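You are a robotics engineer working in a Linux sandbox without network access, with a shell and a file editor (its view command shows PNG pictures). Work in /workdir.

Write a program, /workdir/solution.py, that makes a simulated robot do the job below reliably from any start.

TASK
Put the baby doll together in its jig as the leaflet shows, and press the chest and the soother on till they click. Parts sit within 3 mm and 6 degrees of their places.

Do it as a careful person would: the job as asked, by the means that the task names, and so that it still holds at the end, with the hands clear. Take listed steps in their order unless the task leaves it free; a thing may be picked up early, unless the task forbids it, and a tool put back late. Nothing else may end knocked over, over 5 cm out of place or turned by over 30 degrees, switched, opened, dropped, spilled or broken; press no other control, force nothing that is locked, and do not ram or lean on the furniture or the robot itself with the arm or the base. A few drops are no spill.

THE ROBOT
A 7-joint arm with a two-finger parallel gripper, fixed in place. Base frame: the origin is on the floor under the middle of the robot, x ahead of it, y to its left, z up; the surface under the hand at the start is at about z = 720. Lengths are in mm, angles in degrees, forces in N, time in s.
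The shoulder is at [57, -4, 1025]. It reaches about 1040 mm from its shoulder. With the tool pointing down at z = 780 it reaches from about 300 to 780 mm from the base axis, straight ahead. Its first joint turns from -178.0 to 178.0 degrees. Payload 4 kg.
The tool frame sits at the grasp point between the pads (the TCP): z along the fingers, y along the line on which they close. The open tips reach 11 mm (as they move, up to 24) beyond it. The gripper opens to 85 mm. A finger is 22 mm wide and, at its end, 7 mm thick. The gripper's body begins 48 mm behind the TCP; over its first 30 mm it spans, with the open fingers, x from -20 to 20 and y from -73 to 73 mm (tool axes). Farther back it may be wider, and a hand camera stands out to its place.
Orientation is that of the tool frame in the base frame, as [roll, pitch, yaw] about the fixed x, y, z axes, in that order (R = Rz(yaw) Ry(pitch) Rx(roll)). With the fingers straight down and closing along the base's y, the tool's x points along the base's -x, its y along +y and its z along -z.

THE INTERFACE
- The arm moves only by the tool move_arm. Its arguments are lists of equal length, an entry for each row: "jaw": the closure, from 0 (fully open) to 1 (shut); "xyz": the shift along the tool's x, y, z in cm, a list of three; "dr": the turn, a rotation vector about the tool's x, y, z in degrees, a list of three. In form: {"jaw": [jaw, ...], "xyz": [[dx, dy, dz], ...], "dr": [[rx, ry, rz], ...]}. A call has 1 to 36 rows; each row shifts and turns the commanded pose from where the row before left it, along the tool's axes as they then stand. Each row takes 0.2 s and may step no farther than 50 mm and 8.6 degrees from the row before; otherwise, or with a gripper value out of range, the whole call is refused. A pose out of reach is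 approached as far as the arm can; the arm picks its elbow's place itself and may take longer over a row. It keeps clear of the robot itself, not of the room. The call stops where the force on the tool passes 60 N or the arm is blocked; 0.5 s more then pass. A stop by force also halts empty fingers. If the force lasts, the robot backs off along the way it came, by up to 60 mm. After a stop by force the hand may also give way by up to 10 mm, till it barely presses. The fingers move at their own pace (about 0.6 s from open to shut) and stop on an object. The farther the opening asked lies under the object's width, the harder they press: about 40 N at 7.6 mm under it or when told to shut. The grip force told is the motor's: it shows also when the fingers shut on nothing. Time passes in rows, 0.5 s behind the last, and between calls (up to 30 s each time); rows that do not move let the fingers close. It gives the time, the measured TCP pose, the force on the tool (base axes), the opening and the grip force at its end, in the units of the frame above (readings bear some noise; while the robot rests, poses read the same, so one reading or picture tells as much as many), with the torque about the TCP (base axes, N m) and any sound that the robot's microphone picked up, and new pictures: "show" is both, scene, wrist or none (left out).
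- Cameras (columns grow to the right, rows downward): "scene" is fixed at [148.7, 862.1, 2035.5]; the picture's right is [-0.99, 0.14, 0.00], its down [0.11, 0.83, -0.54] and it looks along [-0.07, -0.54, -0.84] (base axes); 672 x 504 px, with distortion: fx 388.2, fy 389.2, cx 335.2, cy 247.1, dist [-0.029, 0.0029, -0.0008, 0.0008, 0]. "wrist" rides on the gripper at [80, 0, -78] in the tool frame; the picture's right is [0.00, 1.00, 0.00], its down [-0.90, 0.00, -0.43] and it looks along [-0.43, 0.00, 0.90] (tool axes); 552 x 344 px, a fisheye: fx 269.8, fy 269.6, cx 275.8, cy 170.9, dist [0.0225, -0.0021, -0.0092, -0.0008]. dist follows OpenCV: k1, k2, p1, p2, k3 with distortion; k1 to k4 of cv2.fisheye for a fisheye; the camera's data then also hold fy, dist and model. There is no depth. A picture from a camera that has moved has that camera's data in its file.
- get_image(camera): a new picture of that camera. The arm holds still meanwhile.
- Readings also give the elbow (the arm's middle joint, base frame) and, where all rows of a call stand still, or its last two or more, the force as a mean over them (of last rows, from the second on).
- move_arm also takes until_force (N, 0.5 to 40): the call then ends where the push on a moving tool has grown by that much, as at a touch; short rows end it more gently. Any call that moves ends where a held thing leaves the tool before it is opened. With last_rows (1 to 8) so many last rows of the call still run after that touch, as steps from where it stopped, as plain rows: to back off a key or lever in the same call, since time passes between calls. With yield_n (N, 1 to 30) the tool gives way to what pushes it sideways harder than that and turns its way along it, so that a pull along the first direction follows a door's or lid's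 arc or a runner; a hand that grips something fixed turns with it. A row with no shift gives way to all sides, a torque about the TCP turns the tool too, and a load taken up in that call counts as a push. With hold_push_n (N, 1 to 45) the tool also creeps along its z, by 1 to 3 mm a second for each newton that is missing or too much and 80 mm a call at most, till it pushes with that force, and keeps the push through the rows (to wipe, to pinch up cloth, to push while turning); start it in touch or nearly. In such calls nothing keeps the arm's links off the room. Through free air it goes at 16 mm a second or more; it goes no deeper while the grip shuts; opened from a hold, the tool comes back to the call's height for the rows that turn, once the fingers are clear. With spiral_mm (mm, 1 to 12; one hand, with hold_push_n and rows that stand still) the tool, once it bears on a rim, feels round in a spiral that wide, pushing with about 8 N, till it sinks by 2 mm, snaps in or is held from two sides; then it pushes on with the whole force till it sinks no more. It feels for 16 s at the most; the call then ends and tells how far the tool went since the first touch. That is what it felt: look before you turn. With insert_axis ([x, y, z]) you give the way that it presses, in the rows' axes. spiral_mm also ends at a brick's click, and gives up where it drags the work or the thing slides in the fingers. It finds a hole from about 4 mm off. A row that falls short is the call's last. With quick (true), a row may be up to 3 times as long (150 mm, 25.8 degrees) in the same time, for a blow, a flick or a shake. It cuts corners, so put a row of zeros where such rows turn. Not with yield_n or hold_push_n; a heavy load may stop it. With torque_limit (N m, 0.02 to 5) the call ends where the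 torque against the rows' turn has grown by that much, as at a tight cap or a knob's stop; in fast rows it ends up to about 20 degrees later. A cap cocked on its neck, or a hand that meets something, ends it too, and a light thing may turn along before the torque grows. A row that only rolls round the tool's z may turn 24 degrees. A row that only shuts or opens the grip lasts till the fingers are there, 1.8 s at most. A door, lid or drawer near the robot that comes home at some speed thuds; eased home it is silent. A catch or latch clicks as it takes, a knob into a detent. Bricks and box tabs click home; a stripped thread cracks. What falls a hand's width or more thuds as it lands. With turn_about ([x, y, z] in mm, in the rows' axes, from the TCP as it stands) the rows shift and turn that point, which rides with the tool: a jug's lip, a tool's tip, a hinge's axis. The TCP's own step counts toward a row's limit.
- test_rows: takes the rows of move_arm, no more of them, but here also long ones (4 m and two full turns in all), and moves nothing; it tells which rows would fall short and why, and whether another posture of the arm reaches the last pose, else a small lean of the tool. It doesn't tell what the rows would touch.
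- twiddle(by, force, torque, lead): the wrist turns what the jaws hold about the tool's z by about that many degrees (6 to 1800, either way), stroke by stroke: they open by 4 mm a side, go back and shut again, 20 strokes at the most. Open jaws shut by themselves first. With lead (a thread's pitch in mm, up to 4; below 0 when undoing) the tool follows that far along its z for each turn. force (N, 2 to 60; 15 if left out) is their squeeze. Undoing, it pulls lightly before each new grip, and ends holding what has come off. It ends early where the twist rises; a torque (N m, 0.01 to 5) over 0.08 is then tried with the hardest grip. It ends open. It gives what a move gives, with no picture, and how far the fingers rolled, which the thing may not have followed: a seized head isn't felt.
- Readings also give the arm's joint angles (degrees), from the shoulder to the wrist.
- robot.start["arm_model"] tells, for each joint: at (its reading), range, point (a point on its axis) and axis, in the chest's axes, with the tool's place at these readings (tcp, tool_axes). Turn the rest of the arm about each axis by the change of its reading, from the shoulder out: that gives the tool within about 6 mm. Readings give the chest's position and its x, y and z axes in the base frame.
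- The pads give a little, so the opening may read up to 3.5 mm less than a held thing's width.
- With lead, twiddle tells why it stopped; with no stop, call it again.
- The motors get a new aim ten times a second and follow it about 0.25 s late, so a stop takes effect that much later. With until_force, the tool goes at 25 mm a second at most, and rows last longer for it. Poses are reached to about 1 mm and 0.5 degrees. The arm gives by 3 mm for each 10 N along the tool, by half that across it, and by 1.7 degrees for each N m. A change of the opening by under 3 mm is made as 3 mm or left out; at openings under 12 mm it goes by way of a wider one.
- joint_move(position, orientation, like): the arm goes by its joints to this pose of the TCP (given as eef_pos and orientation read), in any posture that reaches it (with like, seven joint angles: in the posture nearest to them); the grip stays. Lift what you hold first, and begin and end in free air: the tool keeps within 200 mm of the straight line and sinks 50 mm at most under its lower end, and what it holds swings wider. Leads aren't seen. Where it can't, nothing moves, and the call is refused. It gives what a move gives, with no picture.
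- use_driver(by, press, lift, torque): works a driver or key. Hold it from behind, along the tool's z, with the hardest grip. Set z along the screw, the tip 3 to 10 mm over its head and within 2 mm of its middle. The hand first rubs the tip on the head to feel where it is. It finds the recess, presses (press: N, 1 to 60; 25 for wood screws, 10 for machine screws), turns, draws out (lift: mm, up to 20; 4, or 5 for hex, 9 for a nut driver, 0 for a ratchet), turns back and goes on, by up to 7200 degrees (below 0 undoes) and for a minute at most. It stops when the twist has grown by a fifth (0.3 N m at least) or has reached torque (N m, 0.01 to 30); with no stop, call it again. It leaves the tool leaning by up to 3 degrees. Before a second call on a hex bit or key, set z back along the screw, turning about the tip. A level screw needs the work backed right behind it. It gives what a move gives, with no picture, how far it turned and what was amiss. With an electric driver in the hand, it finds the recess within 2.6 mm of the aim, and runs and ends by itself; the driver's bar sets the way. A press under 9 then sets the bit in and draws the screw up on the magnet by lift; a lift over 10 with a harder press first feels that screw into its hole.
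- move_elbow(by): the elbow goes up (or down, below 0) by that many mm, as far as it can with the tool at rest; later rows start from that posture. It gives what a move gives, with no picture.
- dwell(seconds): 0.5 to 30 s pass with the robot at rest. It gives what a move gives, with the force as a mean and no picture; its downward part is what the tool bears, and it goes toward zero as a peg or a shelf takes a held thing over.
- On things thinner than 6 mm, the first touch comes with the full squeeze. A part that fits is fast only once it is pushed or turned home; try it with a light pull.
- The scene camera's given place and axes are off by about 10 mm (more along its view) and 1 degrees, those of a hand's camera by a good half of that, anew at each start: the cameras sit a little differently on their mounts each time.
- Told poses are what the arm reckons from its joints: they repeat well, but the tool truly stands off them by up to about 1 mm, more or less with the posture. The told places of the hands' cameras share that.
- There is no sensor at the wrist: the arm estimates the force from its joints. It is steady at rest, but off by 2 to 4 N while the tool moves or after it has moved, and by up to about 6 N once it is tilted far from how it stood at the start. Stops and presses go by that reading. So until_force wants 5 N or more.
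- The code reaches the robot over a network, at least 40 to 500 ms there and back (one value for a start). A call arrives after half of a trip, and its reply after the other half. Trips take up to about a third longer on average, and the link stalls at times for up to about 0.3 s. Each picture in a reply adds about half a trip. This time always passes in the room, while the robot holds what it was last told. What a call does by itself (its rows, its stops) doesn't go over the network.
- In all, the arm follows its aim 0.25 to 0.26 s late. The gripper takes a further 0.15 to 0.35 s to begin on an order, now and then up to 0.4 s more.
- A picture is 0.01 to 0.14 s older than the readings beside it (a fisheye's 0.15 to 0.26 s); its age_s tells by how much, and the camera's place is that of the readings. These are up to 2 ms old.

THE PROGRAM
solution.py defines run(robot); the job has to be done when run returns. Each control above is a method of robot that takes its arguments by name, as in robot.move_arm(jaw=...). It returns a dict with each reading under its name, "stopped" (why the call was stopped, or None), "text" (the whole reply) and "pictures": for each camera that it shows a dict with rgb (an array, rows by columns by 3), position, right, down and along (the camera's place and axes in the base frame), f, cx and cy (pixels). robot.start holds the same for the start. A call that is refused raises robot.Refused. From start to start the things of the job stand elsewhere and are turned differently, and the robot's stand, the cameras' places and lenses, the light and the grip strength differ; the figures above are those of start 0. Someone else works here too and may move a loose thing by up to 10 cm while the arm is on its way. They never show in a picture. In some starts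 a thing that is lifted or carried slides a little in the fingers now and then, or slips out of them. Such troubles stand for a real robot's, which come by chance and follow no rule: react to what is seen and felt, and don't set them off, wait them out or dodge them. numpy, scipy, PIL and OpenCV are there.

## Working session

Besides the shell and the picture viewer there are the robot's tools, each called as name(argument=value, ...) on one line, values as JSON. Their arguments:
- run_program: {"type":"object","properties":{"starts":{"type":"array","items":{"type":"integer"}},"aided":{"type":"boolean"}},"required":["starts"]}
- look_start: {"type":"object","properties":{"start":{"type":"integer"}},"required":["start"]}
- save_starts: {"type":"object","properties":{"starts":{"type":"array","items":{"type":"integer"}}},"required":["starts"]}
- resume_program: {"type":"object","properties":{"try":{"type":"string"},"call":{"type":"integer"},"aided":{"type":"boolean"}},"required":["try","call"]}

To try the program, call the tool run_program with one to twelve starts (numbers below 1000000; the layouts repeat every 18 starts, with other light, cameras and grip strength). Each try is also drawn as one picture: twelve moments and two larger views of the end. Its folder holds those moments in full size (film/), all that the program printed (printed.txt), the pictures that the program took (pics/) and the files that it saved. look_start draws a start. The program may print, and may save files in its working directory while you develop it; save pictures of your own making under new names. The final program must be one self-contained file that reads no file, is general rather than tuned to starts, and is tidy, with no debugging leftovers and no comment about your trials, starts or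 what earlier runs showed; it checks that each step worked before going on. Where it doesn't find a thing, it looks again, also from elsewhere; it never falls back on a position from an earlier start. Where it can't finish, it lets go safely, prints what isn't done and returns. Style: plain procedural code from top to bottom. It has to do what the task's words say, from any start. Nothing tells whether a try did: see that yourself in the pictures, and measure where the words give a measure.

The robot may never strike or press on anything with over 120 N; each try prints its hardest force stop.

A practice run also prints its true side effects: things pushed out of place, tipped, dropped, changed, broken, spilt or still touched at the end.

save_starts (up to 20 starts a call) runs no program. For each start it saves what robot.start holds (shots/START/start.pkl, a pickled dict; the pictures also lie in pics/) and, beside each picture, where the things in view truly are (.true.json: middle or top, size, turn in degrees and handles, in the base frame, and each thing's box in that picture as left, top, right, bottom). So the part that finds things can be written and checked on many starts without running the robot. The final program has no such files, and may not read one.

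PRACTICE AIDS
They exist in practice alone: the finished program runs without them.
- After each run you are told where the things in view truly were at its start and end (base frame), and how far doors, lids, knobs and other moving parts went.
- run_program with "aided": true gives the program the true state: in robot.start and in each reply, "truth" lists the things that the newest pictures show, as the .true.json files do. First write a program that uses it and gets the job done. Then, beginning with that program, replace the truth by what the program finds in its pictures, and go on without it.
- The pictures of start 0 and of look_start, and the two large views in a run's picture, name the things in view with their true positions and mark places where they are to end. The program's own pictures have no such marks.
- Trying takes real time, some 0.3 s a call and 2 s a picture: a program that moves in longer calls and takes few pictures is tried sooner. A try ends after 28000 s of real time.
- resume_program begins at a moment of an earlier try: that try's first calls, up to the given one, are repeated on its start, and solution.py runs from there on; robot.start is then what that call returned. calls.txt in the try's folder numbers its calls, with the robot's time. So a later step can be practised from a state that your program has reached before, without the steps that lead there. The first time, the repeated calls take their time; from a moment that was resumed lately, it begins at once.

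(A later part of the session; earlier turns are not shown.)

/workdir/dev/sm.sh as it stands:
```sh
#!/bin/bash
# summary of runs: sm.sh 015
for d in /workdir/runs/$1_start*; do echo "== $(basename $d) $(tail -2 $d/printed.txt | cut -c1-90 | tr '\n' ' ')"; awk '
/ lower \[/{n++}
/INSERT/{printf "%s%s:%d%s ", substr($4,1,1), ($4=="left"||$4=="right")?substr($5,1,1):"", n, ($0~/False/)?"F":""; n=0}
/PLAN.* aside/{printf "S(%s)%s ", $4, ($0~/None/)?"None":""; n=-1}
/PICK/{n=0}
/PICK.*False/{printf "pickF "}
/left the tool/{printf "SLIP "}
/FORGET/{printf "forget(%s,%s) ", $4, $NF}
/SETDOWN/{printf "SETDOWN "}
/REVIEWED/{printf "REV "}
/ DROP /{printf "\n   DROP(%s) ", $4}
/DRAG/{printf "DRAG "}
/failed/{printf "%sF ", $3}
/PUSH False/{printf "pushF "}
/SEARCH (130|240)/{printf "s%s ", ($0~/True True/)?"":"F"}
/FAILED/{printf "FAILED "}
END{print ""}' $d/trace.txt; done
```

```bash
cd /workdir; ls; wc -l src/*.py; dev/sm.sh 018 | head -80
```

```text
__pycache__
dev
pics
runs
shots
solution.py
src
src_old
start0
v.png
v1.png
  265 src/1_shapes.py
  298 src/2_vision.py
  240 src/3_motion.py
  105 src/4_space.py
  126 src/5_looking.py
  242 src/6_finding.py
  232 src/7_planning.py
  231 src/8_handling.py
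  172 src/9_run.py
 1911 total
== 018_start15 The doll is together; the chest and the soother have clicked. cpu 181 sim 2582.4 pics 363 
s S(weight) 
   DROP(weight) forget(weight,let_go) s REV 
   DROP(back) forget(back,let_go) s REV b:1 
   DROP(weight) forget(weight,let_go) s REV w:1 w:1 
   DROP(drum) forget(drum,let_go) s REV s S(drum) d:1 
   DROP(right) forget(right,let_go) s REV s S(right) s S(right) s S(right) s S(right) s S(right) rl:1 
   DROP(left) forget(left,let_go) s REV ll:1 
   DROP(right) forget(right,let_go) s REV ra:1 
   DROP(left) forget(left,let_go) s s REV s S(left) pickF s REV pickF s REV la:1 
   DROP(head) forget(head,let_go) s REV s S(head) h:1 
   DROP(chest) forget(chest,let_go) s REV c:1 
   DROP(soother) forget(soother,let_go) s REV s:1 
== 018_start21 Not done: not in place: soother. cpu 306 sim 3059.2 pics 444 

   DROP(back) SETDOWN REV s b:1 
   DROP(weight) forget(weight,let_go) s REV w:1 
   DROP(weight) forget(weight,let_go) s REV s S(weight) w:1 
   DROP(drum) forget(drum,let_go) s REV s S(drum) s d:1 
   DROP(right) forget(right,let_go) s REV rl:1 
   DROP(left) forget(left,let_go) s REV ll:1 
   DROP(right) forget(right,let_go) s REV ra:1 
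   DROP(left) forget(left,let_go) s REV s la:1 
   DROP(head) forget(head,let_go) s REV s S(head) s S(head) h:1 
   DROP(chest) forget(chest,let_go) s REV c:1 
   DROP(soother) forget(soother,let_go) s REV s pickF s REV s pickF s REV s pickF s REV s pickF s REV s pickF s REV s S(soother) pickF s REV s S(soother) pickF s REV s pickF s REV s S(soother) pickF s REV s pickF s REV s pickF s REV s S(soother) pickF s REV s pickF s REV s S(soother) pickF s REV s pickF s REV FAILED 
== 018_start23 The doll is together; the chest and the soother have clicked. cpu 197 sim 2342.0 pics 363 

   DROP(back) SLIP CARRYF SETDOWN forget(back,let_go) s REV s b:1 
   DROP(weight) forget(weight,let_go) s REV w:1 
   DROP(weight) forget(weight,let_go) s REV w:1 
   DROP(drum) forget(drum,let_go) s REV s S(drum) d:1 
   DROP(right) forget(right,let_go) s s REV s S(right) s rl:1 
   DROP(left) forget(left,let_go) s s REV s S(left) TRAVELF pickF TRAVELF REV s S(left) s ll:1 
   DROP(right) forget(right,let_go) s REV ra:1 S(left) 
   DROP(left) forget(left,let_go) s REV S(left) la:1 
   DROP(head) forget(head,let_go) s s REV s S(head) h:1 
   DROP(chest) forget(chest,let_go) s REV c:1 
   DROP(soother) forget(soother,let_go) s REV s S(soother) SLIP CARRYF forget(soother,let_go) s REV s SETDOWN REV s:1 
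== 018_start25 The doll is together; the chest and the soother have clicked. cpu 196 sim 2855.8 pics 397 

   DROP(back) SLIP CARRYF SETDOWN forget(back,let_go) s TRAVELF TRAVELF REV s b:1 
   DROP(weight) forget(weight,let_go) s REV s S(weight) w:1 
   DROP(weight) forget(weight,let_go) s s REV s S(weight)None S(left) 
   DROP(left) SETDOWN REV s S(weight) w:4 TRAVELF s 
   DROP(drum) forget(drum,let_go) s REV s S(drum) s S(drum) d:1 
   DROP(right) forget(right,let_go) s REV rl:1 ll:1 
   DROP(right) forget(right,let_go) s REV ra:1 
   DROP(left) forget(left,let_go) s REV s la:1 
   DROP(head) forget(head,let_go) s REV s S(head) h:1 
   DROP(chest) forget(chest,let_go) s REV S(chest) c:1 
   DROP(soother) forget(soother,let_go) s REV s:4F pushF pushF pushF pushF s:4F SETDOWN REV s:4F s:4F SETDOWN REV pickF s REV s S(soother) s s:4F s:4F SETDOWN REV s s:4F s:4F SETDOWN REV s s:4F s:4F SETDOWN REV s s:4F s:4F SETDOWN REV s s:1F s:1 
```

```bash
cd /workdir; cat src/1_shapes.py src/2_vision.py
```

```text
"""Put the baby doll together in its jig, in the order of the leaflet.

The parts and the jig are described as sets of convex, coloured pieces. Their
outlines are fitted to the edges in the wrist camera's pictures, on the table,
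in the fingers and in the doll. Lengths are in mm, angles in degrees.

The jig's frame lies on the table under the middle pad: x runs to the doll's
feet, y to its left, z up. Each part's frame is parallel to it once in place.
"""
import re
from functools import lru_cache
from itertools import product
from types import SimpleNamespace

import cv2
import numpy as np
from scipy.spatial import ConvexHull, cKDTree
from scipy.spatial.transform import Rotation

world = SimpleNamespace()


# ---------------------------------------------------------------- geometry

X_AXIS, Y_AXIS, Z_AXIS = np.eye(3)


def unit(v):
    v = np.asarray(v, float)
    return v / np.maximum(np.linalg.norm(v, axis=-1, keepdims=True), 1e-9)


def wrap(angle):
    return (angle + 180) % 360 - 180


def frame(position=(0, 0, 0), turn=(0, 0, 0)):
    """A 4 x 4 pose from a position and a rotation vector."""
    pose = np.eye(4)
    pose[:3, :3] = cv2.Rodrigues(np.radians(np.asarray(turn, float)))[0]
    pose[:3, 3] = position
    return pose


def inverse(pose):
    back = np.eye(4)
    back[:3, :3] = pose[:3, :3].T
    back[:3, 3] = -pose[:3, 3] @ pose[:3, :3]
    return back


def apply(pose, points):
    return np.asarray(points, float) @ pose[:3, :3].T + pose[:3, 3]


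def turn_of(pose):
    return Rotation.from_matrix(pose[:3, :3]).as_rotvec(degrees=True)


def shifted(pose, step):
    return frame(step) @ pose


def raised(pose, height):
    return shifted(pose, (0, 0, height))


def turned(pose, turn, pivot):
    return frame(pivot, turn) @ frame(-np.asarray(pivot)) @ pose


def turn_between(a, b):
    """The shortest turn that takes the direction a to the direction b."""
    axis = np.cross(a, b)
    return unit(axis) * np.degrees(np.arctan2(np.linalg.norm(axis), np.dot(a, b)))


def angle_between(a, b):
    return float(np.degrees(np.arccos(np.clip(np.dot(a, b), -1, 1))))


# ------------------------------------------------------------------ shapes

def box(x0, x1, y0, y1, z0, z1):
    return np.array(list(product((x0, x1), (y0, y1), (z0, z1))), float)


def ball(centre, radii, count=200):
    k = np.arange(count) + 0.5
    z, angle = 1 - 2 * k / count, k * np.pi * (3 - 5 ** 0.5)
    ring = np.sqrt(1 - z * z)
    return np.add(centre, np.c_[ring * np.cos(angle), ring * np.sin(angle), z] * radii)


def lathe(origin, axis, *profile):
    """Circles round an axis, each given as (distance along it, radius)."""
    axis = unit(axis)
    u = unit(np.cross(axis, (0.3, 0.5, 0.8)))
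    angle = np.linspace(0, 2 * np.pi, 32, endpoint=False)
    circle = np.outer(np.cos(angle), u) + np.outer(np.sin(angle), np.cross(axis, u))
    return np.vstack([origin + axis * along + circle * radius for along, radius in profile])


def corner(*profile):
    """A rounded corner of the doll's trunk, given as (height, radius) pairs."""
    angle = np.radians(np.linspace(0, 90, 7))
    return np.vstack([np.c_[27.8 + r * np.cos(angle), 18.8 + r * np.sin(angle), np.full(7, z)]
                      for z, r in profile])


def left_and_right(points):
    return [points, points * (1, -1, 1)]


def all_corners(points):
    return left_and_right(points) + left_and_right(points * (-1, 1, 1))


def piece(colour, *clouds):
    """The convex hull of point clouds, with the planes that bound it."""
    points = np.vstack(clouds)
    hull = ConvexHull(points)
    points = points[hull.vertices]
    planes = np.unique(hull.equations.round(4), axis=0)
    if len(planes) > 120:
        normals = np.vstack([ball((0, 0, 0), 1, 110), np.eye(3), -np.eye(3)])
        planes = np.c_[normals, -(points @ normals.T).max(0)]
    low, high = points.min(0), points.max(0)
    return SimpleNamespace(colour=colour, points=points, planes=planes, low=low, high=high, centre=(low + high) / 2,
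                           radius=np.linalg.norm(points - (low + high) / 2, axis=1).max())


def pieces(colour, clouds):
    return [piece(colour, cloud) for cloud in clouds]


def peg(height, axis, colour):
    origin = np.array((0, 0, height))
    return [piece(colour, lathe(origin, axis, (0, 6.3), (2, 6.3))),
            piece(colour, lathe(origin, axis, (2, 4), (13, 4)))]


def jig_shape():
    return ([piece("wood", box(-111.3, 127.1, -85.2, 85.2, 0, 4.6)),
             piece("pad", box(-29.8, 29.8, -21.9, 21.9, 4.6, 11.9)),
             piece("pad", box(-91.7, -51.9, -15.9, 15.9, 4.6, 6.2))]
            + pieces("pad", left_and_right(box(-65.6, -8.2, 35.2, 77.6, 4.6, 18.5)))
            + pieces("pad", left_and_right(box(46.1, 121.5, 3.1, 41.8, 4.6, 15.5)))
            + pieces("fence", left_and_right(box(-1, 22, 30, 33, 4.6, 17)))
            + pieces("fence", [box(39, 42, -20, 20, 4.6, 17), box(-42, -39, -20, 20, 4.6, 17)])
            + pieces("clamp", [box(-132, -111, -12, 12, 0, 7), box(127, 148, -12, 12, 0, 7)]))


def back_shape():
    walls = [box(-27.8, 27.8, 25.5, 28.8, 4, 11.5), box(-17.3, 27.8, 25.5, 28.8, 11.5, 19.7),
             box(-28.5, -26.2, 25.5, 28.8, 11.5, 19.7), box(-37.8, -34.5, 4.5, 18.8, 11.5, 19.7),
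             box(-8.5, 3, 22.2, 24.5, 3, 24), box(-33.1, -30.9, 9.2, 16.7, 3, 24)]
    ends = [box(-37.8, -34.5, -18.8, 18.8, 4, 11.5), box(34.5, 37.8, -18.8, 18.8, 4, 11.5),
            box(34.5, 37.8, -9.5, 9.5, 11.5, 19.7), box(31.4, 33.6, -5, 5, 3, 24)]
    rings = [lathe(np.array((x, y, 0)), Z_AXIS, (10.3, r), (10.6, r))
             for x, y, r in ((-12.2, 0, 15.5), (15.2, 11.3, 10.5), (15.2, -11.3, 10.5))]
    return ([piece("green", *all_corners(corner((0.5, 6), (1.7, 8.8), (4.5, 10))))]
            + pieces("green", all_corners(corner((4, 10), (19, 10), (19.7, 9.4), (19.7, 6.7))))
            + pieces("green", [w for wall in walls for w in left_and_right(wall)] + ends)
            + pieces("ring", rings))


def chest_shape():
    lid = corner((0, 9.9), (11.6, 9.9), (13.4, 9.3), (14.8, 7.3), (15.6, 3.8))
    collar = lathe(np.zeros(3), Z_AXIS, (15.5, 1), (15.8, 1)) * (9.3, 10.2, 1) + (-26.2, 10, 0)
    buttons = [lathe(np.array((x, 0, 0)), Z_AXIS, (15.5, 2.8), (16.5, 2.8)) for x in (-9.1, 4.9, 18.8)]
    return [piece("green", *all_corners(lid))] + pieces("cream", left_and_right(collar) + buttons)


def right_leg_shape():
    hip, cuff = np.array((20.8, -0.1, 12)), np.array((39.9, -9, 10.5))
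    knee = ball((49.2, -13, 10), 10.1)
    return peg(12, X_AXIS, "green") + [
        piece("green", ball(hip, 12.2), lathe(cuff, cuff - hip, (0, 11.05))),
        piece("skin", knee, lathe(cuff, cuff - hip, (0, 10.8))),
        piece("skin", knee, ball((77.7, -8.8, 7.3), 7.1)),
        piece("cream", ball((77.2, -9, 7.7), 7.9), ball((80.3, -10.1, 23.4), 7.3))]


def right_arm_shape():
    return peg(9, -Y_AXIS, "green") + [
        piece("green", ball((0, -17.8, 9), 9.2), ball((0.9, -30.3, 8.7), 9.1)),
        piece("skin", ball((2, -39.4, 8), 8.2), ball((-31.4, -46, 5.6), 5.2)),
        piece("skin", ball((-32.4, -44.3, 7.3), (6.4, 7, 7.1)), ball((-29.9, -39, 8.6), 4.2),
              ball((-36, -40.4, 10.4), 2.8), ball((-36.3, -48.4, 10.7), 2.5))]


def head_shape():
    skull = np.vstack([ball((-44.2, 0, 26.7), (29.5, 26.4, 28.6), 700),
                       ball((-43.5, 0, 35.3), (25, 22.5, 20.7), 400),
                       ball((-29, 0, 33.5), (18.7, 20.8, 20.5), 400)])
    skull[:, 2] = np.maximum(skull[:, 2], 0)
    neck = lathe(np.array((0, 0, 21.3)), -X_AXIS, (8.5, 9.2), (18, 10.8))
    bumps = (left_and_right(ball((-29.3, 9.7, 42), 10.6))
             + left_and_right(ball((-37.5, 26.5, 25.7), (6.8, 2.5, 4.4), 100))
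             + [ball((-35.7, 0, 55.3), 3.2, 60)])
    lips = lathe(np.array((-25.5, 0, 0)), Z_AXIS, (54, 5), (54.9, 5), (55.5, 4.2))
    return peg(21.3, -X_AXIS, "skin") + pieces("skin", [skull, neck] + bumps) + [piece("lips", lips)]


def upright(colour, *profile):
    return piece(colour, lathe(np.zeros(3), Z_AXIS, *profile))


def mirrored(shape):
    return [piece(p.colour, p.points * (1, -1, 1)) for p in shape]


SHAPES = {
    "jig": jig_shape(),
    "back": back_shape(),
    "weight": [upright("steel", (25, 8), (26, 7)), upright("mirror", (0, 7), (1, 8), (25, 8))],
    "drum": [upright("red", (0, 12), (1, 12.9), (25, 12.9), (26, 12))],
    "right leg": right_leg_shape(),
    "left leg": mirrored(right_leg_shape()),
    "right arm": right_arm_shape(),
    "left arm": mirrored(right_arm_shape()),
    "head": head_shape(),
    "chest": chest_shape(),
    "soother": [upright("pink", (0.2, 2.1), (4, 2.2)), upright("pink", (3.9, 5), (5.1, 6.9), (6.5, 7)),
                upright("pink", (6, 6), (15, 5.8), (16, 5))],
}
POINTS = {kind: np.vstack([p.points for p in shape]) for kind, shape in SHAPES.items()}
MIDDLE = {kind: (points.min(0) + points.max(0)) / 2 for kind, points in POINTS.items()}
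RADIUS = {kind: np.linalg.norm(points - MIDDLE[kind], axis=1).max() for kind, points in POINTS.items()}
ROUND = ("weight", "drum", "soother")


def body(kind, pose):
    return SimpleNamespace(kind=kind, shape=SHAPES[kind], pose=pose, known=False, level=False, placed=False)


def middle(thing):
    return apply(thing.pose, MIDDLE[thing.kind])


def tilt_of(pose):
    return angle_between(pose[:3, 2], Z_AXIS)


def tip_reach(width):
    """How far the finger tips reach beyond the TCP at an opening."""
    return np.sqrt(57.5 ** 2 - (width / 2 - 5.5) ** 2) - 33.3


@lru_cache(maxsize=None)
def hand_shape(width):
    """The gripper and its camera in the tool's frame."""
    y, z = width / 2, tip_reach(width)
    finger = [box(-11, 11, y, y + 7.5, z - 37.5, z),
              np.vstack([box(-8.5, 8.5, y + 6, y + 13, z - 8, z - 7),
                         box(-13.5, 13.5, y + 6, y + 26, z - 39, z - 38)]),
              np.vstack([box(-19.5, 19.5, y + 2, y + 38, z - 46, z - 38), box(-19.5, 19.5, 8, 73, -79, -62)])]
    housing = [box(-20, 20, -42, 42, -79, -48), lathe(np.zeros(3), -Z_AXIS, (78, 42), (260, 48)),
               box(40, 103, -25, 25, -120, -84)]
    return pieces("hand", [c for cloud in finger for c in left_and_right(cloud)] + housing)


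# The fully open finger pads as they look from the camera.
OPEN_PADS = pieces("hand", left_and_right(box(-10.9, 8.5, 42.6, 49, -26, 11.7)))


# ---------------------------------------------------------------- pictures

# Hues as log(red / green), log(blue / green) and their spread, with the table's blue as reference.
HUES = {"table": (-0.235, 0.235, 0.09), "green": (-0.36, -0.05, 0.14), "skin": (0.18, -0.11, 0.11),
        "wood": (0.26, -0.27, 0.12), "pad": (0.0, -0.01, 0.08), "cream": (0.0, -0.01, 0.09),
        "steel": (0.0, 0.0, 0.13), "red": (0.85, -0.1, 0.3), "pink": (0.42, 0.16, 0.18), "lips": (0.48, 0.0, 0.17)}
PALETTE = ("table", "wood", "fence", "pad", "clamp", "green", "ring", "skin", "cream", "lips", "red", "pink",
           "mirror", "steel", "hand")
UNFITTED = ("fence", "clamp", "hand")


def hue_of(rgb):
    log = np.log(np.maximum(rgb, 0) + 6)
    return log[..., 0] - log[..., 1], log[..., 2] - log[..., 1]


def likeness(hue, colour):
    a, b, spread = HUES[colour]
    return 1 / (1 + (((hue[0] - a) ** 2 + (hue[1] - b) ** 2) / (1.5 * spread ** 2)) ** 2)


def white_balance(rgb):
    """Gains for the channels that give the table, the bluest large surface, its reference hue."""
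    hues = np.stack(hue_of(cv2.blur(rgb, (4, 4))[::4, ::4].astype(float)), -1).reshape(-1, 2)
    blueness = hues[:, 1] - hues[:, 0]
    centre = np.median(hues[blueness > np.percentile(blueness, 75)], axis=0)
    for _ in range(4):
        centre = np.median(hues[np.argsort(np.linalg.norm(hues - centre, axis=1))[:len(hues) // 4]], axis=0)
    red, blue = np.exp(HUES["table"][:2] - centre)
    return np.float32((red, 1, blue))


def tool_of(reply):
    pose = frame(reply["eef_pos"])
    pose[:3, :3] = Rotation.from_euler("xyz", reply["orientation"], degrees=True).as_matrix()
    return pose


def keep_picture(reply):
    picture = SimpleNamespace(image=reply["pictures"]["wrist"]["rgb"] * world.gains,
                              tool=tool_of(reply), width=reply["width"], mapped=False, hand=None)
    world.pictures = world.pictures[-59:] + [picture]
    return picture


def told_mount(reply):
    """The wrist camera's pose on the tool, as the robot tells it."""
    data = reply["pictures"]["wrist"]
    camera = frame(data["position"])
    camera[:3, :3] = Rotation.from_matrix(np.c_[data["right"], data["down"], data["along"]]).as_matrix()
    return inverse(tool_of(reply)) @ camera


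def camera_of(picture):
    return picture.tool @ world.mount


def hand_in(picture):
    return SimpleNamespace(kind="hand", shape=hand_shape(round(picture.width))[:-2], pose=picture.tool)


def pixels(rays):
    """Where rays, given in the camera's axes, fall in the fisheye picture."""
    lens = world.lens
    side = np.hypot(rays[..., 0], rays[..., 1]) + 1e-9
    angle = np.arctan2(side, rays[..., 2])
    scale = angle * np.polyval([*lens["dist"][::-1], 1], np.minimum(angle, 1.3) ** 2) / side
    return np.stack([lens["f"] * rays[..., 0] * scale + lens["cx"],
                     lens["fy"] * rays[..., 1] * scale + lens["cy"]], -1).astype(np.float32)


def ray_of(picture, pixel):
    lens = world.lens
    flat = (np.asarray(pixel) - (lens["cx"], lens["cy"])) / (lens["f"], lens["fy"])
    angle = bent = np.linalg.norm(flat)
    for _ in range(8):
        angle = bent / np.polyval([*lens["dist"][::-1], 1], angle ** 2)
    return camera_of(picture)[:3, :3] @ np.r_[unit(flat) * np.sin(angle), np.cos(angle)]


def project(picture, points):
    return pixels(apply(inverse(camera_of(picture)), points))


def in_view(uv, border=6):
    height, width = world.lens["rgb"].shape[:2]
    u, v = uv[..., 0], uv[..., 1]
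    return ((u > border) & (u < width - border) & (v > border) & (v < height - border)
            & (np.hypot(u - width / 2, v - height / 2) < 0.52 * width - border))


def sample(image, uv, method=cv2.INTER_LINEAR):
    """Read an image at pixel positions that are laid out in any array."""
    flat = uv.reshape(-1, 2)
    table = np.resize(flat, (len(flat) // 1000 + 1, 1000, 2))
    values = cv2.remap(image, table, None, method)
    return values.reshape(-1, *image.shape[2:])[:len(flat)].reshape(*uv.shape[:-1], *image.shape[2:])


# ----------------------------------------------------- fitting of outlines

def depths(part, eye, rays):
    """How far rays from the eye go until they enter a piece; infinite where they miss it."""
    result = np.full(len(rays), np.inf)
    offset = part.centre - eye
    near = offset @ offset - (rays @ offset) ** 2 < part.radius ** 2
    if near.any():
        slope = rays[near] @ part.planes[:, :3].T
        t = -(part.planes[:, :3] @ eye + part.planes[:, 3]) / np.where(slope == 0, 1e-9, slope)
        enter, leave = np.where(slope < 0, t, -np.inf).max(1), np.where(slope >= 0, t, np.inf).min(1)
        result[near] = np.where((enter < leave) & (enter > 0), enter, np.inf)
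    return result


def rim(part, eye, spacing):
    """Points on a piece's outline as seen from the eye, with their outward normals."""
    offsets = part.points - eye
    ahead = unit(part.centre - eye)
    u = unit(np.cross(ahead, (0.3, 0.5, 0.8)))
    flat = np.c_[offsets @ u, offsets @ np.cross(ahead, u)] / np.maximum(offsets @ ahead, 1)[:, None]
    first = cv2.convexHull(flat.astype(np.float32), returnPoints=False)[:, 0]
    second = np.roll(first, -1)
    ends = np.r_[0, np.cumsum(np.linalg.norm(flat[second] - flat[first], axis=1))] * world.lens["f"]
    along = np.arange(spacing / 2, min(ends[-1], 4000), spacing)
    k = np.searchsorted(ends, along) - 1
    a, b = offsets[first[k]], offsets[second[k]]
    share = ((along - ends[k]) / (ends[k + 1] - ends[k]))[:, None]
    normals = unit(np.cross(a, b))
    return eye + a + (b - a) * share, -normals * np.sign(normals @ ahead)[:, None]


def outline(thing, picture, others, spacing):
    """The visible outline of a body: points, normals and the colour inside."""
    camera = camera_of(picture)
    eye = camera[:3, 3]
    own_eye = apply(inverse(thing.pose), eye)
    seen = [p for p in thing.shape if p.colour not in UNFITTED]
    rims = [rim(p, own_eye, spacing) for p in seen]
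    owner = np.concatenate([np.full(len(r[0]), id(p)) for p, r in zip(seen, rims)])
    colours = np.concatenate([np.full(len(r[0]), p.colour, "U8") for p, r in zip(seen, rims)])
    points = apply(thing.pose, np.vstack([r[0] for r in rims]))
    normals = np.vstack([r[1] for r in rims]) @ thing.pose[:3, :3].T
    distance = np.linalg.norm(points - eye, axis=1)
    rays = (points - eye) / distance[:, None]
    keep = in_view(pixels(rays @ camera[:3, :3]))
    for other in [thing, hand_in(picture)] + [o for o in others if o is not thing]:
        local_eye = apply(inverse(other.pose), eye)
        for margin in (0.3, 2.5) if other is thing else (-1, 2.5):
            k = np.flatnonzero(keep)
            local = (rays[k] + normals[k] * margin / world.lens["f"]) @ other.pose[:3, :3]
            for part in other.shape:
                depth = depths(part, local_eye, local)
                hit = np.flatnonzero(np.isfinite(depth))
                j = k[hit]
                hidden = (depth[hit] < distance[j] - 0.3) | (colours[j] == part.colour)
                keep[j[hidden & ((owner[j] != id(part)) | (other is not thing))]] = False
    return points[keep], normals[keep], colours[keep]


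def profiles(picture, points, normals, steps):
    """The picture's colours across an outline, at steps given in pixels."""
    camera = camera_of(picture)
    rays = unit(points - camera[:3, 3])[:, None] + normals[:, None] * steps[:, None] / world.lens["f"]
    return sample(picture.image, pixels(rays @ camera[:3, :3]), cv2.INTER_CUBIC)


def boundary(profile, colours, inner, outer):
    """How much the colours at inner and outer steps look like a piece's boundary, from 0 to 1."""
    result = np.zeros(profile[:, inner, 0].shape)
    for colour in set(colours):
        rows = profile[colours == colour]
        if colour == "mirror":
            value = 0.5
        elif colour == "ring":
            value = np.clip(4 * (rows[:, inner, 1] / (rows[:, outer, 1] + 5) - 1), 0, 1)
        else:
            like = likeness(hue_of(rows), colour)
            value = like[:, inner] * (1 - (0.6 if colour == "steel" else 0.9) * like[:, outer])
        result[colours == colour] = value
    return result


def find_edges(picture, points, normals, colours, span):
    """For each outline point, how many pixels further out the picture has its edge (NaN: nowhere)."""
    if not len(points):
        return np.zeros(0)
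    steps = np.arange(-span - 3, span + 3.1, 0.5)
    profile = profiles(picture, points, normals, steps)
    change = profile[:, 2:] - profile[:, :-2]
    grey = change.mean(-1, keepdims=True)
    slope = cv2.blur(np.sqrt(grey[..., 0] ** 2 + 4 * ((change - grey) ** 2).mean(-1)), (3, 1))
    before, peak, after = slope[:, 3:-5], slope[:, 4:-4], slope[:, 5:-3]
    gate = boundary(profile, colours, slice(2, -8), slice(9, -1))
    gate[(peak < before) | (peak <= after) | (peak < 4) | (gate < 0.2)] = 0
    steps = steps[5:-5]
    best = np.arange(len(points)), (np.minimum(peak, 25) * gate / (1 + (steps / span) ** 2)).argmax(1)
    bend = np.minimum(before[best] - 2 * peak[best] + after[best], -1e-6)
    return np.where(gate[best] > 0, steps[best[1]] + 0.25 * (before[best] - after[best]) / bend, np.nan)


def robust_step(rates, gaps, span, stiffness, drift):
    """The change of parameters that closes the gaps, against a spring that is stretched by drift."""
    found = np.isfinite(gaps)
    rates, gaps = rates[found], gaps[found]
    step = np.zeros(len(drift))
    for scale in (span, span / 2, span / 4, span / 5, span / 5):
        weighted = rates.T / (1 + ((gaps - rates @ step) / scale) ** 2)
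        step = np.linalg.solve(weighted @ rates + stiffness, weighted @ gaps - stiffness @ drift)
    return step


def edge_rates(points, normals, eye, pivot):
    """Pixels by which outline points move per mm of shift and per degree of turn about the pivot."""
    scale = world.lens["f"] / np.linalg.norm(points - eye, axis=1)[:, None]
    return np.c_[normals, np.radians(np.cross(points - pivot, normals))] * scale


def fit(thing, pictures, slack, others=(), spans=(7, 4, 2.5, 2), axes=np.eye(3), spacing=2.0):
    """Move a body onto its edges in the pictures; gives the share of its outline that matches.

    slack tells how far it is likely to be off: three shifts and three turns along the given axes.
    """
    basis = np.kron(np.eye(2), axes)
    stiffness = basis @ np.diag(1 / np.square(slack)) @ basis.T
    drift = np.zeros(6)
    for span in spans:
        pivot, rates, gaps = middle(thing), [], []
        for picture in pictures:
            points, normals, colours = outline(thing, picture, others, spacing)
            gaps.append(find_edges(picture, points, normals, colours, span))
            rates.append(edge_rates(points, normals, camera_of(picture)[:3, 3], pivot))
        rates, gaps = np.vstack(rates), np.concatenate(gaps)
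        step = robust_step(rates, gaps, span, stiffness, drift)
        thing.pose = shifted(turned(thing.pose, step[3:], pivot), step[:3])
        drift += step
    return np.sum(abs(gaps - rates @ step) < 1.0) / max(len(gaps), 12)


def finger_edges(picture):
    """Outline points on the inner sides and the ends of the fully open finger pads."""
    rims = [rim(pad, world.mount[:3, 3], 2.0) for pad in OPEN_PADS]
    points, normals = (np.vstack(arrays) for arrays in zip(*rims))
    keep = (points[:, 2] > -14) & (abs(points[:, 1]) < np.where(points[:, 2] > 11.5, 48, 43)) & (picture.width > 84)
    return apply(picture.tool, points[keep]), normals[keep] @ picture.tool[:3, :3].T, np.full(keep.sum(), "steel")


def calibrate(pictures, spans):
    """Fit the jig's pose and the camera's true seat on the tool to the edges of jig and fingers."""
    stiffness = np.diag(1 / np.square([50, 50, 20, 0.002, 0.002, 20, 6, 6, 6, 1, 1, 1]))
    drift = np.zeros(12)
    for span in spans:
        pivot, rates, gaps = middle(world.jig), [], []
        for picture in pictures:
            eye, to_tool = camera_of(picture)[:3, 3], np.kron(np.eye(2), picture.tool[:3, :3])
            for on_jig, (points, normals, colours) in enumerate((finger_edges(picture),
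                                                                 outline(world.jig, picture, everything(), 4.0))):
                gaps.append(find_edges(picture, points, normals, colours, span if on_jig else 2 * span))
                rates.append(np.c_[on_jig * edge_rates(points, normals, eye, pivot),
                                   -edge_rates(points, normals, eye, eye) @ to_tool])
        rates, gaps = np.vstack(rates), np.concatenate(gaps)
        step = robust_step(rates, gaps, span, stiffness, drift)
        world.jig.pose = shifted(turned(world.jig.pose, step[3:6], pivot), step[:3])
        world.mount = shifted(turned(world.mount, step[9:], world.mount[:3, 3]), step[6:9])
        drift += step
    return np.sum(abs(gaps - rates @ step) < 1.0) / max(len(gaps), 100)


def stencil(picture, things, margin=0):
    """For each pixel the colour's index in PALETTE of the body that it shows; 0 where there is none."""
    camera = camera_of(picture)
    drawn = []
    for thing in things:
        eye = apply(inverse(thing.pose), camera[:3, 3])
        for part in thing.shape:
            points = apply(thing.pose, rim(part, eye, 4.0)[0])
            if len(points) > 2:
                drawn.append((points[:, 2].max(), PALETTE.index(part.colour), project(picture, points)))
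    mask = np.zeros(picture.image.shape[:2], np.uint8)
    for _, index, uv in sorted(drawn, key=lambda d: d[0]):
        cv2.fillPoly(mask, [np.round(uv * 8).astype(np.int32)], index, shift=3)
    return cv2.dilate(mask, np.ones((2 * margin + 1,) * 2, np.uint8))


def hidden_by_hand(picture):
    if picture.hand is None:
        picture.hand = stencil(picture, [hand_in(picture)], 4) > 0
    return picture.hand


def shares(picture):
    """For each colour, how likely each pixel is to show it."""
    hue = hue_of(cv2.GaussianBlur(picture.image, (0, 0), 0.7))
    likes = {colour: likeness(hue, colour) for colour in ("table", "green", "skin", "wood", "pad", "red", "pink")}
    total = sum(like ** 2 for like in likes.values()) + 0.03
    share = {colour: np.float32(like ** 2 / total) for colour, like in likes.items()}
    return {**share, **{colour: np.float32(likeness(hue, colour)) for colour in ("steel", "lips")}}
```

```bash
cd /workdir; cat src/3_motion.py src/4_space.py src/5_looking.py
```

```text
# --------------------------------------------------------------- the arm

TOOL_DOWN = frame(turn=(180, 0, 0))
TRAVEL_HEIGHT, TRAVEL_RADIUS = 135, 710


def tool_pose(position, heading, lean=0.0):
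    """The tool with its camera towards the heading; a positive lean lifts the camera's side."""
    return frame(position, (0, 0, heading)) @ TOOL_DOWN @ frame(turn=(0, lean, 0))


def heading_and_tilt(pose):
    tilt = turn_between(-Z_AXIS, pose[:3, 2])
    side = frame(turn=-tilt)[:3, :3] @ pose[:3, 0]
    return np.degrees(np.arctan2(side[1], side[0])), tilt


def azimuth(point):
    x, y = (point - world.arm.points[0])[:2]
    return np.degrees(np.arctan2(y, x))


def read_arm(reply):
    model = reply["arm_model"]
    chest = frame(reply["chest position"])
    chest[:3, :3] = np.transpose(reply["chest axes"])
    tool = frame(model["tcp"])
    tool[:3, :3] = np.transpose(model["tool_axes"])
    points, tool = apply(chest, model["point"]), chest @ tool
    links = np.linalg.norm(points[3] - points[1]) + np.linalg.norm(points[5] - points[3])
    return SimpleNamespace(home=np.array(model["at"]), limits=np.array(model["range"]), points=points,
                           axes=unit(model["axis"]) @ chest[:3, :3].T, tool=tool, links=links,
                           wrist=apply(inverse(tool), points[5]))


def forward(joints):
    """The tool's pose at these joint angles, and the arm's Jacobian."""
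    arm = world.arm
    turn, shift, axes, points = np.eye(3), np.zeros(3), np.zeros((7, 3)), np.zeros((7, 3))
    for k, angle in enumerate(np.radians(joints - arm.home)):
        axes[k], points[k] = turn @ arm.axes[k], turn @ arm.points[k] + shift
        turn = turn @ cv2.Rodrigues(arm.axes[k] * angle)[0]
        shift = points[k] - turn @ arm.points[k]
    pose = frame(shift)
    pose[:3, :3] = turn
    pose = pose @ arm.tool
    return pose, np.vstack([np.cross(axes, pose[:3, 3] - points).T / 300, axes.T])


def within_reach(pose, share=0.985):
    return np.linalg.norm(apply(pose, world.arm.wrist) - world.arm.points[1]) < share * world.arm.links


def follow(joints, path, room=5.0):
    """The joint angles after the tool has gone along a path; None if it nears a limit or a singularity."""
    for goal in path:
        if joints is None or not within_reach(goal, 0.99):
            return None
        before = joints
        for _ in range(2):
            pose, jacobian = forward(joints)
            error = np.r_[(goal - pose)[:3, 3] / 300, cv2.Rodrigues(goal[:3, :3] @ pose[:3, :3].T)[0][:, 0]]
            solved = np.linalg.solve(jacobian @ jacobian.T + 1e-5 * np.eye(6), error)
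            joints = joints + np.degrees(jacobian.T @ solved)
        low, high = world.arm.limits.T
        if min((joints - low).min(), (high - joints).min()) < room or abs(joints - before).max() > 25:
            return None
    return joints


def line(start, end, laps=0, step=30.0, turn_from=0.0):
    """Poses on the straight way. laps adds full turns; the turn begins after the share turn_from."""
    (first, first_tilt), (last, last_tilt) = heading_and_tilt(start), heading_and_tilt(end)
    swing, way = wrap(last - first) + 360 * laps, (end - start)[:3, 3]
    turning = abs(swing) / (1 - turn_from) + np.linalg.norm(last_tilt - first_tilt)
    count = int(max(np.linalg.norm(way) / step, turning / 7.5)) + 1
    return [frame(start[:3, 3] + way * s, first_tilt + (last_tilt - first_tilt) * s)
            @ tool_pose((0, 0, 0), first + swing * max(s - turn_from, 0) / (1 - turn_from))
            for s in np.arange(1, count + 1) / count]


def laps_between(joints, start, end):
    """The ways round that the last joint may allow, the shorter first."""
    swing = wrap(heading_and_tilt(end)[0] - heading_and_tilt(start)[0])
    final = joints[6] + swing - wrap(azimuth(end[:3, 3]) - azimuth(start[:3, 3]))
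    return [laps for laps in (0, -int(np.sign(swing))) if abs(final + 360 * laps) < 215]


def postures(pose):
    """Joint angles that hold the tool at the pose, with the elbow on top or swung to a side."""
    bearing = azimuth(pose[:3, 3])
    roll = wrap(heading_and_tilt(pose)[0] - bearing)
    for swivel in (0, 35, -35):
        seed = np.array((bearing + 0.6 * swivel, 48, swivel, 75, -0.8 * swivel, 58,
                         np.clip(roll + 0.8 * swivel, -150, 150)))
        joints = follow(seed, line(forward(seed)[0], pose, step=45), room=7)
        if joints is not None:
            yield joints


def awkward(joints):
    """Whether the elbow has swung far to a side or the wrist has flipped."""
    return abs(joints[2]) > 75 or abs(joints[4]) > 100


def joints_now():
    return np.array(world.reply["joint angles"])


def tool_now():
    return tool_of(world.reply)


def table_height():
    return world.jig.pose[2, 3]


def send(path, width=None, rest=0, **options):
    """Run the tool through poses. Rows build on the commanded pose, which world.aim keeps track of."""
    if width is not None:
        world.jaw = float(np.clip(1 - width / 85, 0, 1))
    poses = [world.aim] + list(path)
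    rows = [inverse(a) @ b for a, b in zip(poses, poses[1:])] + [np.eye(4)] * rest
    for first in range(0, len(rows), 36):
        batch = rows[first:first + 36]
        world.reply = world.robot.move_arm(jaw=[world.jaw] * len(batch),
                                           xyz=[(row[:3, 3] / 10).tolist() for row in batch],
                                           dr=[turn_of(row).tolist() for row in batch], **options)
        for sound in re.findall(r"snap|click|pop", "".join(re.findall(r"heard:.*", world.reply["text"]))):
            world.clicked = sound != "pop"
        if world.reply["stopped"]:
            world.aim = tool_now()
            if "until_force" in options and "changed by as much" in world.reply["stopped"]:
                way = unit((poses[-1] - poses[0])[:3, 3])
                world.aim = shifted(poses[-1], way * (way @ (world.aim - poses[-1])[:3, 3]))
            return False
    world.aim = poses[-1]
    return True


def move(pose, step=30.0, **options):
    return send(line(world.aim, pose, step=step), **options)


def set_opening(width):
    send([], width, rest=4)


def trim_aim():
    """In free air the tool stands at its commanded pose, but for the joints' friction."""
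    error = tool_now() @ inverse(world.aim)
    offset = (tool_now() - world.aim)[:3, 3]
    if np.linalg.norm(offset) > 1.8 or np.linalg.norm(turn_of(error)) > 0.6:
        world.aim = tool_now()
    else:
        world.aim = shifted(world.aim, 0.3 * offset)


def take_picture():
    """A picture with the arm at rest."""
    send([], rest=1, show="wrist")
    trim_aim()
    return keep_picture(world.reply)


def outward(point):
    return unit((point - world.arm.points[0]) * (1, 1, 0))


def drawn_in(pose):
    """The pose, moved towards the robot as far as its reach requires."""
    for _ in range(60):
        if within_reach(pose, 0.98):
            break
        pose = shifted(pose, -5 * outward(pose[:3, 3]))
    return pose


def overhead(pose):
    """The pose at travel height and well within the arm's sweep."""
    beyond = np.linalg.norm((pose[:3, 3] - world.arm.points[0])[:2]) - TRAVEL_RADIUS
    pose = shifted(pose, -max(beyond, 0) * outward(pose[:3, 3]))
    return drawn_in(raised(pose, max(table_height() + TRAVEL_HEIGHT - pose[2, 3], 0)))


def way_to(start, joints, pose):
    """A path for the empty hand over everything on the table, and the joint angles at its end."""
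    first, last = overhead(start), overhead(pose)
    for laps in laps_between(joints, first, last):
        path = line(start, first, step=40) + line(first, last, laps, step=45) + line(last, pose)
        end = follow(joints, path, room=3)
        if end is not None:
            return path, end
    return None, None


def ways_of_standing(pose):
    """Joint angles for a pose: those that the present posture leads to, then others."""
    joints = way_to(world.aim, joints_now(), pose)[1]
    if joints is not None and not awkward(joints):
        yield joints
    yield from postures(pose)


def change_posture(pose, joints):
    """Take up another posture, high over the near side of the table, from which the pose is reached."""
    def station(tool):
        bearing = np.radians(azimuth(pose[:3, 3]))
        spot = world.arm.points[0] + 500 * np.array((np.cos(bearing), np.sin(bearing), 0))
        return tool_pose((*spot[:2], table_height() + 230), heading_and_tilt(tool)[0])

    move(overhead(world.aim), step=40)
    retreat = line(world.aim, station(world.aim), step=45)
    while retreat and follow(joints_now(), retreat, room=1) is None:
        retreat.pop()
    send(retreat)
    goal = station(pose)
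    like = follow(joints, line(pose, overhead(pose)) + line(overhead(pose), goal), room=-20)
    like = next(postures(goal), joints) if like is None else like
    euler = Rotation.from_matrix(goal[:3, :3]).as_euler("xyz", degrees=True)
    try:
        world.reply = world.robot.joint_move(position=goal[:3, 3].tolist(), orientation=euler.tolist(),
                                             like=np.clip(like, *world.arm.limits.T).tolist())
    except world.robot.Refused:
        return
    world.aim = tool_now()


def travel(pose, joints, width):
    """Take the empty hand to a pose, in about the posture given; tells whether it got there."""
    trim_aim()
    path, end = way_to(world.aim, joints_now(), pose)
    if path is None or abs(end - joints).max() > 15:
        change_posture(pose, joints)
        path, end = way_to(world.aim, joints_now(), pose)
    if path is None or not send(path, width):
        return False
    return np.linalg.norm((tool_now() - pose)[:3, 3]) < 8


# -------------------------------------------------------------- free space

UNSEEN_CELL, UNSEEN_COUNT, UNSEEN_TOP = 10.0, 120, 300.0


def plane(centre, count, cell):
    """A level, square grid of points with count cells on each side of the centre."""
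    steps = np.arange(-count, count + 1) * cell
    return np.stack([*np.meshgrid(steps, steps), np.zeros((len(steps),) * 2)], -1) + centre


def from_above(thing, points):
    """The height of a body's upper side over these points, and its colour's index in PALETTE there."""
    eye = middle(thing) + (0, 0, 1e4)
    rays = unit(points.reshape(-1, 3) - eye)
    own_eye, own_rays = apply(inverse(thing.pose), eye), rays @ thing.pose[:3, :3]
    depth = np.array([depths(part, own_eye, own_rays) for part in thing.shape])
    colours = np.array([PALETTE.index(part.colour) for part in thing.shape])[depth.argmin(0)]
    heights = np.maximum(eye[2] + depth.min(0) * rays[:, 2], -1e3)
    return heights.reshape(points.shape[:-1]), (colours * (heights > -1e3)).reshape(points.shape[:-1])


def relief(thing, cell):
    """A body from straight above: a grid of surface points and their colours."""
    grid = plane(middle(thing), int((RADIUS[thing.kind] + 12) / cell), cell)
    grid[..., 2], colours = from_above(thing, grid)
    return grid, colours


def ground_at(points, things):
    return np.maximum(np.max([from_above(thing, points)[0] for thing in things], axis=0), table_height())


@lru_cache(maxsize=60)
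def crest(kind, pose):
    """Points on a body's upper side: dense along its edges, sparse between them."""
    grid, colours = relief(body(kind, np.reshape(pose, (4, 4))), 1.0)
    height = grid[..., 2].astype(np.float32)
    keep = height - cv2.erode(height, np.ones((3, 3))) > 2
    keep[::4, ::4] = True
    return grid[keep & (colours > 0)]


def obstacles(things):
    return np.vstack([crest(thing.kind, tuple(thing.pose.flat)) for thing in things])


def everything(but=None):
    return [world.jig] + [part for part in world.parts if part.known and part is not but]


def loose_parts(but=None):
    return [part for part in everything(but)[1:] if not part.placed]


def corners(shape, pose):
    return apply(pose, np.vstack([part.points for part in shape]))


def clearance(shape, pose, cloud, least=12.0):
    """The gap between the hand's shape and a cloud of obstacle points; negative where they overlap."""
    local = apply(inverse(pose), cloud)
    local = local[(local[:, 2] < max(part.high[2] for part in shape) + least) & (abs(local[:, 1]) < 100)]
    for part in shape:
        near = local[((local > part.low - least) & (local < part.high + least)).all(1)]
        if len(near):
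            least = min(least, (near @ part.planes[:, :3].T + part.planes[:, 3]).max(1).min())
    return least


def map_free_space():
    """Lower the map of unseen space wherever the new pictures show the table through it."""
    grid = plane((0, 0, table_height()), UNSEEN_COUNT, UNSEEN_CELL)
    for picture in world.pictures:
        if not picture.mapped:
            picture.mapped = True
            clear = (shares(picture)["table"] > 0.5) | (stencil(picture, everything(), 4) > 0)
            clear = cv2.erode(np.uint8(clear & ~hidden_by_hand(picture)), np.ones((3, 3)))
            for height in (0, 15, 35, 60, 90, 130, 180, 240):
                cells = world.unseen > height
                uv = project(picture, grid[cells] + (0, 0, height))
                cells[cells] = in_view(uv) & (sample(clear, uv, cv2.INTER_NEAREST) > 0)
                world.unseen[cells] = height


def cells_of(points):
    """The rows and columns of places in the map of unseen space."""
    cells = np.clip(np.round(points[..., :2] / UNSEEN_CELL).astype(int) + UNSEEN_COUNT, 0, 2 * UNSEEN_COUNT)
    return cells[..., 1], cells[..., 0]


def terrain(but, ceiling):
    """For each cell of the map, how high known things stand there, or unseen ones up to a ceiling."""
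    cloud, heights = obstacles(everything(but)), np.minimum(world.unseen, ceiling)
    np.maximum.at(heights, cells_of(cloud), cloud[:, 2] - table_height())
    return heights


def blind_share(pose, width):
    """The share of the hand's corners that come near space which has not been seen free."""
    points = np.vstack([apply(pose, part.points[::len(part.points) // 8]) for part in hand_shape(width)])
    around = points + 12 * np.vstack([np.eye(3)[:2], -np.eye(3)[:2]])[:, None]
    return np.mean(world.unseen[cells_of(around)] > points[:, 2] - table_height())


# ----------------------------------------------------------------- looking

def view_poses(eye, target, heading):
    """Tool poses with the camera at the eye that show the target well, each with a cost."""
    joints, now = joints_now(), heading_and_tilt(world.aim)[0]
    for side, lean in product(range(-180, 180, 15), (0, 12, 25, 38, -12)):
        pose = tool_pose((0, 0, 0), side, lean)
        pose[:3, 3] = eye - apply(pose, world.mount[:3, 3])
        u, v = pixels(apply(inverse(pose @ world.mount), target)) - (world.lens["cx"], world.lens["cy"] - 25)
        if abs(u) < 130 and abs(v) < 75 and within_reach(pose):
            roll = wrap(side - azimuth(pose[:3, 3]))
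            turn = abs(roll - joints[6]) / 3 if heading is None else abs(wrap(side - heading)) * 2
            yield (np.hypot(u / 2, v) + abs(lean) + turn + 2 * max(abs(roll) - 150, 0)
                   + abs(wrap(side - now)) / 10), pose


def look(target, offset, heading=None, blind=300):
    """Take a picture of the target from about this offset; None if the arm cannot get there."""
    map_free_space()
    cloud, hand = obstacles(everything()), hand_shape(85)
    for inward in range(0, 300, 40):
        eye = target + offset - inward * outward(target)
        options = [(cost + blind * blind_share(pose, 85), pose) for cost, pose in view_poses(eye, target, heading)
                   if corners(hand, pose)[:, 2].min() > table_height() + 35]
        options = [o for o in sorted(options, key=lambda o: o[0]) if clearance(hand, o[1], cloud) >= 12]
        for _, pose in options[:12]:
            joints = next(ways_of_standing(pose), None)
            if joints is not None:
                if travel(pose, joints, 85):
                    return take_picture()
                break
    return None


def edge_lines(image, faint):
    """For each pixel the direction of the edge there, as the cosine and sine of twice its angle."""
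    image = cv2.GaussianBlur(np.float32(image), (0, 0), 0.7)
    dx, dy = (np.atleast_3d(cv2.Sobel(image, -1, k, 1 - k, scale=0.125)) for k in (1, 0))
    lines = np.dstack([(dx * dx - dy * dy).sum(-1), 2 * (dx * dy).sum(-1)])
    return lines / (np.linalg.norm(lines, axis=-1, keepdims=True) + faint)


def overhead_map(pictures, layers, grid):
    """Merge layers of the pictures and their edges on a level grid, trusting near, steep views the most."""
    total, weights = 0, 1e-4
    for picture, layer in zip(pictures, layers):
        offsets = camera_of(picture)[:3, 3] - grid
        uv = project(picture, grid)
        weight = (offsets[..., 2] / np.linalg.norm(offsets, axis=-1)) ** 8 * (200 / offsets[..., 2]) ** 2
        weight *= in_view(uv) & (sample(np.uint8(hidden_by_hand(picture)), uv, cv2.INTER_NEAREST) == 0)
        flat = np.dstack([sample(layer, uv), edge_lines(sample(picture.image, uv), 30)])
        total, weights = total + flat * weight[..., None], weights + weight[..., None]
    return cv2.split(np.float32(total / weights))


def rotated(image, yaw):
    size = len(image)
    return cv2.warpAffine(np.float32(image), cv2.getRotationMatrix2D((size // 2,) * 2, -yaw, 1), (size, size))


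def correlate(layer, mask):
    return cv2.filter2D(layer, -1, mask, borderType=cv2.BORDER_CONSTANT)


def match(maps, masks, yaw, edges=None):
    """For each place, how well masks of a body's colours, and the first one's edge, agree with the maps."""
    terms = [correlate(layer, rotated(mask, yaw) / mask.sum()) for layer, mask in zip(maps, masks)]
    if edges is not None:
        lines = edge_lines(rotated(masks[0], yaw), 0.1)
        lines /= np.linalg.norm(lines, axis=-1).sum()
        terms += [correlate(edges[0], lines[..., 0]) + correlate(edges[1], lines[..., 1])] * 2
    return np.prod(np.maximum(terms, 0.02), axis=0) ** (1 / len(terms))


def surround(inside, cell):
    distance = cv2.distanceTransform(np.uint8(~inside), cv2.DIST_L2, 3) * cell
    return (distance > 3.5) & (distance < 11)


def find_jig(pictures):
    """Place the jig where the pictures agree best with it; gives that agreement."""
    grid = plane((0, 0, table_height() + 10), 250, 4.0)
    colours = relief(body("jig", frame()), 4.0)[1]
    names = ("wood", "pad", "table")
    maps = overhead_map(pictures, [np.dstack([shares(p)[n] for n in names]) for p in pictures], grid)
    masks = [colours == PALETTE.index("wood"), colours == PALETTE.index("pad"), surround(colours > 0, 4.0)]
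    yaws = range(0, 360, 5)
    scores = np.array([match(maps, masks, yaw) for yaw in yaws])
    turn, row, column = np.unravel_index(scores.argmax(), scores.shape)
    world.jig.pose = frame((*grid[row, column, :2], table_height()), (0, 0, yaws[turn])) @ frame(MIDDLE["jig"] * (-1, -1, 0))
    return scores.max()


def locate_jig():
    """Find the jig, and from views all round it the true seat of the camera."""
    for bearing in (0, -30, 30, -60, 60):
        target = apply(frame(turn=(0, 0, bearing)), (640, 0, table_height()))
        look(target, (0, 0, 400) - 60 * outward(target), blind=0)
        if find_jig(world.pictures) < 0.5:
            continue
        fit(world.jig, world.pictures[-1:], (20, 20, 0.1, 0.01, 0.01, 5), spans=(12, 8, 4))
        centre, views = middle(world.jig), []
        for side, away, height in ((0, 20, 290), (70, 110, 230), (140, 30, 200), (-70, 30, 200), (-140, 120, 230)):
            heading = azimuth(centre) + side
            views.append(look(centre, apply(frame(turn=(0, 0, heading)), (away, 0, height)), heading, blind=0))
        if calibrate([view for view in views if view], (20, 16, 12, 8, 5, 3, 2, 2)) > 0.45:
            for picture in world.pictures:
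                picture.mapped, picture.hand = False, None
            world.unseen[:] = UNSEEN_TOP
            return True
    return False


def views_round(point, offsets, blind=300):
    """Pictures of a point from offsets given as (out, to the side, up) as the robot sees it."""
    axes = np.array((outward(point), np.cross(Z_AXIS, outward(point)), Z_AXIS))
    return [view for view in (look(point, offset @ axes, blind=blind) for offset in offsets) if view]


def survey(spots):
    """Pictures from above of spots, given as (out, to the side) from the jig."""
    centre = middle(world.jig)
    axes = np.array((outward(centre), np.cross(Z_AXIS, outward(centre))))
    return [view for spot in spots for view in views_round(centre + spot @ axes, [(0, 0, 290)], blind=0)]
```

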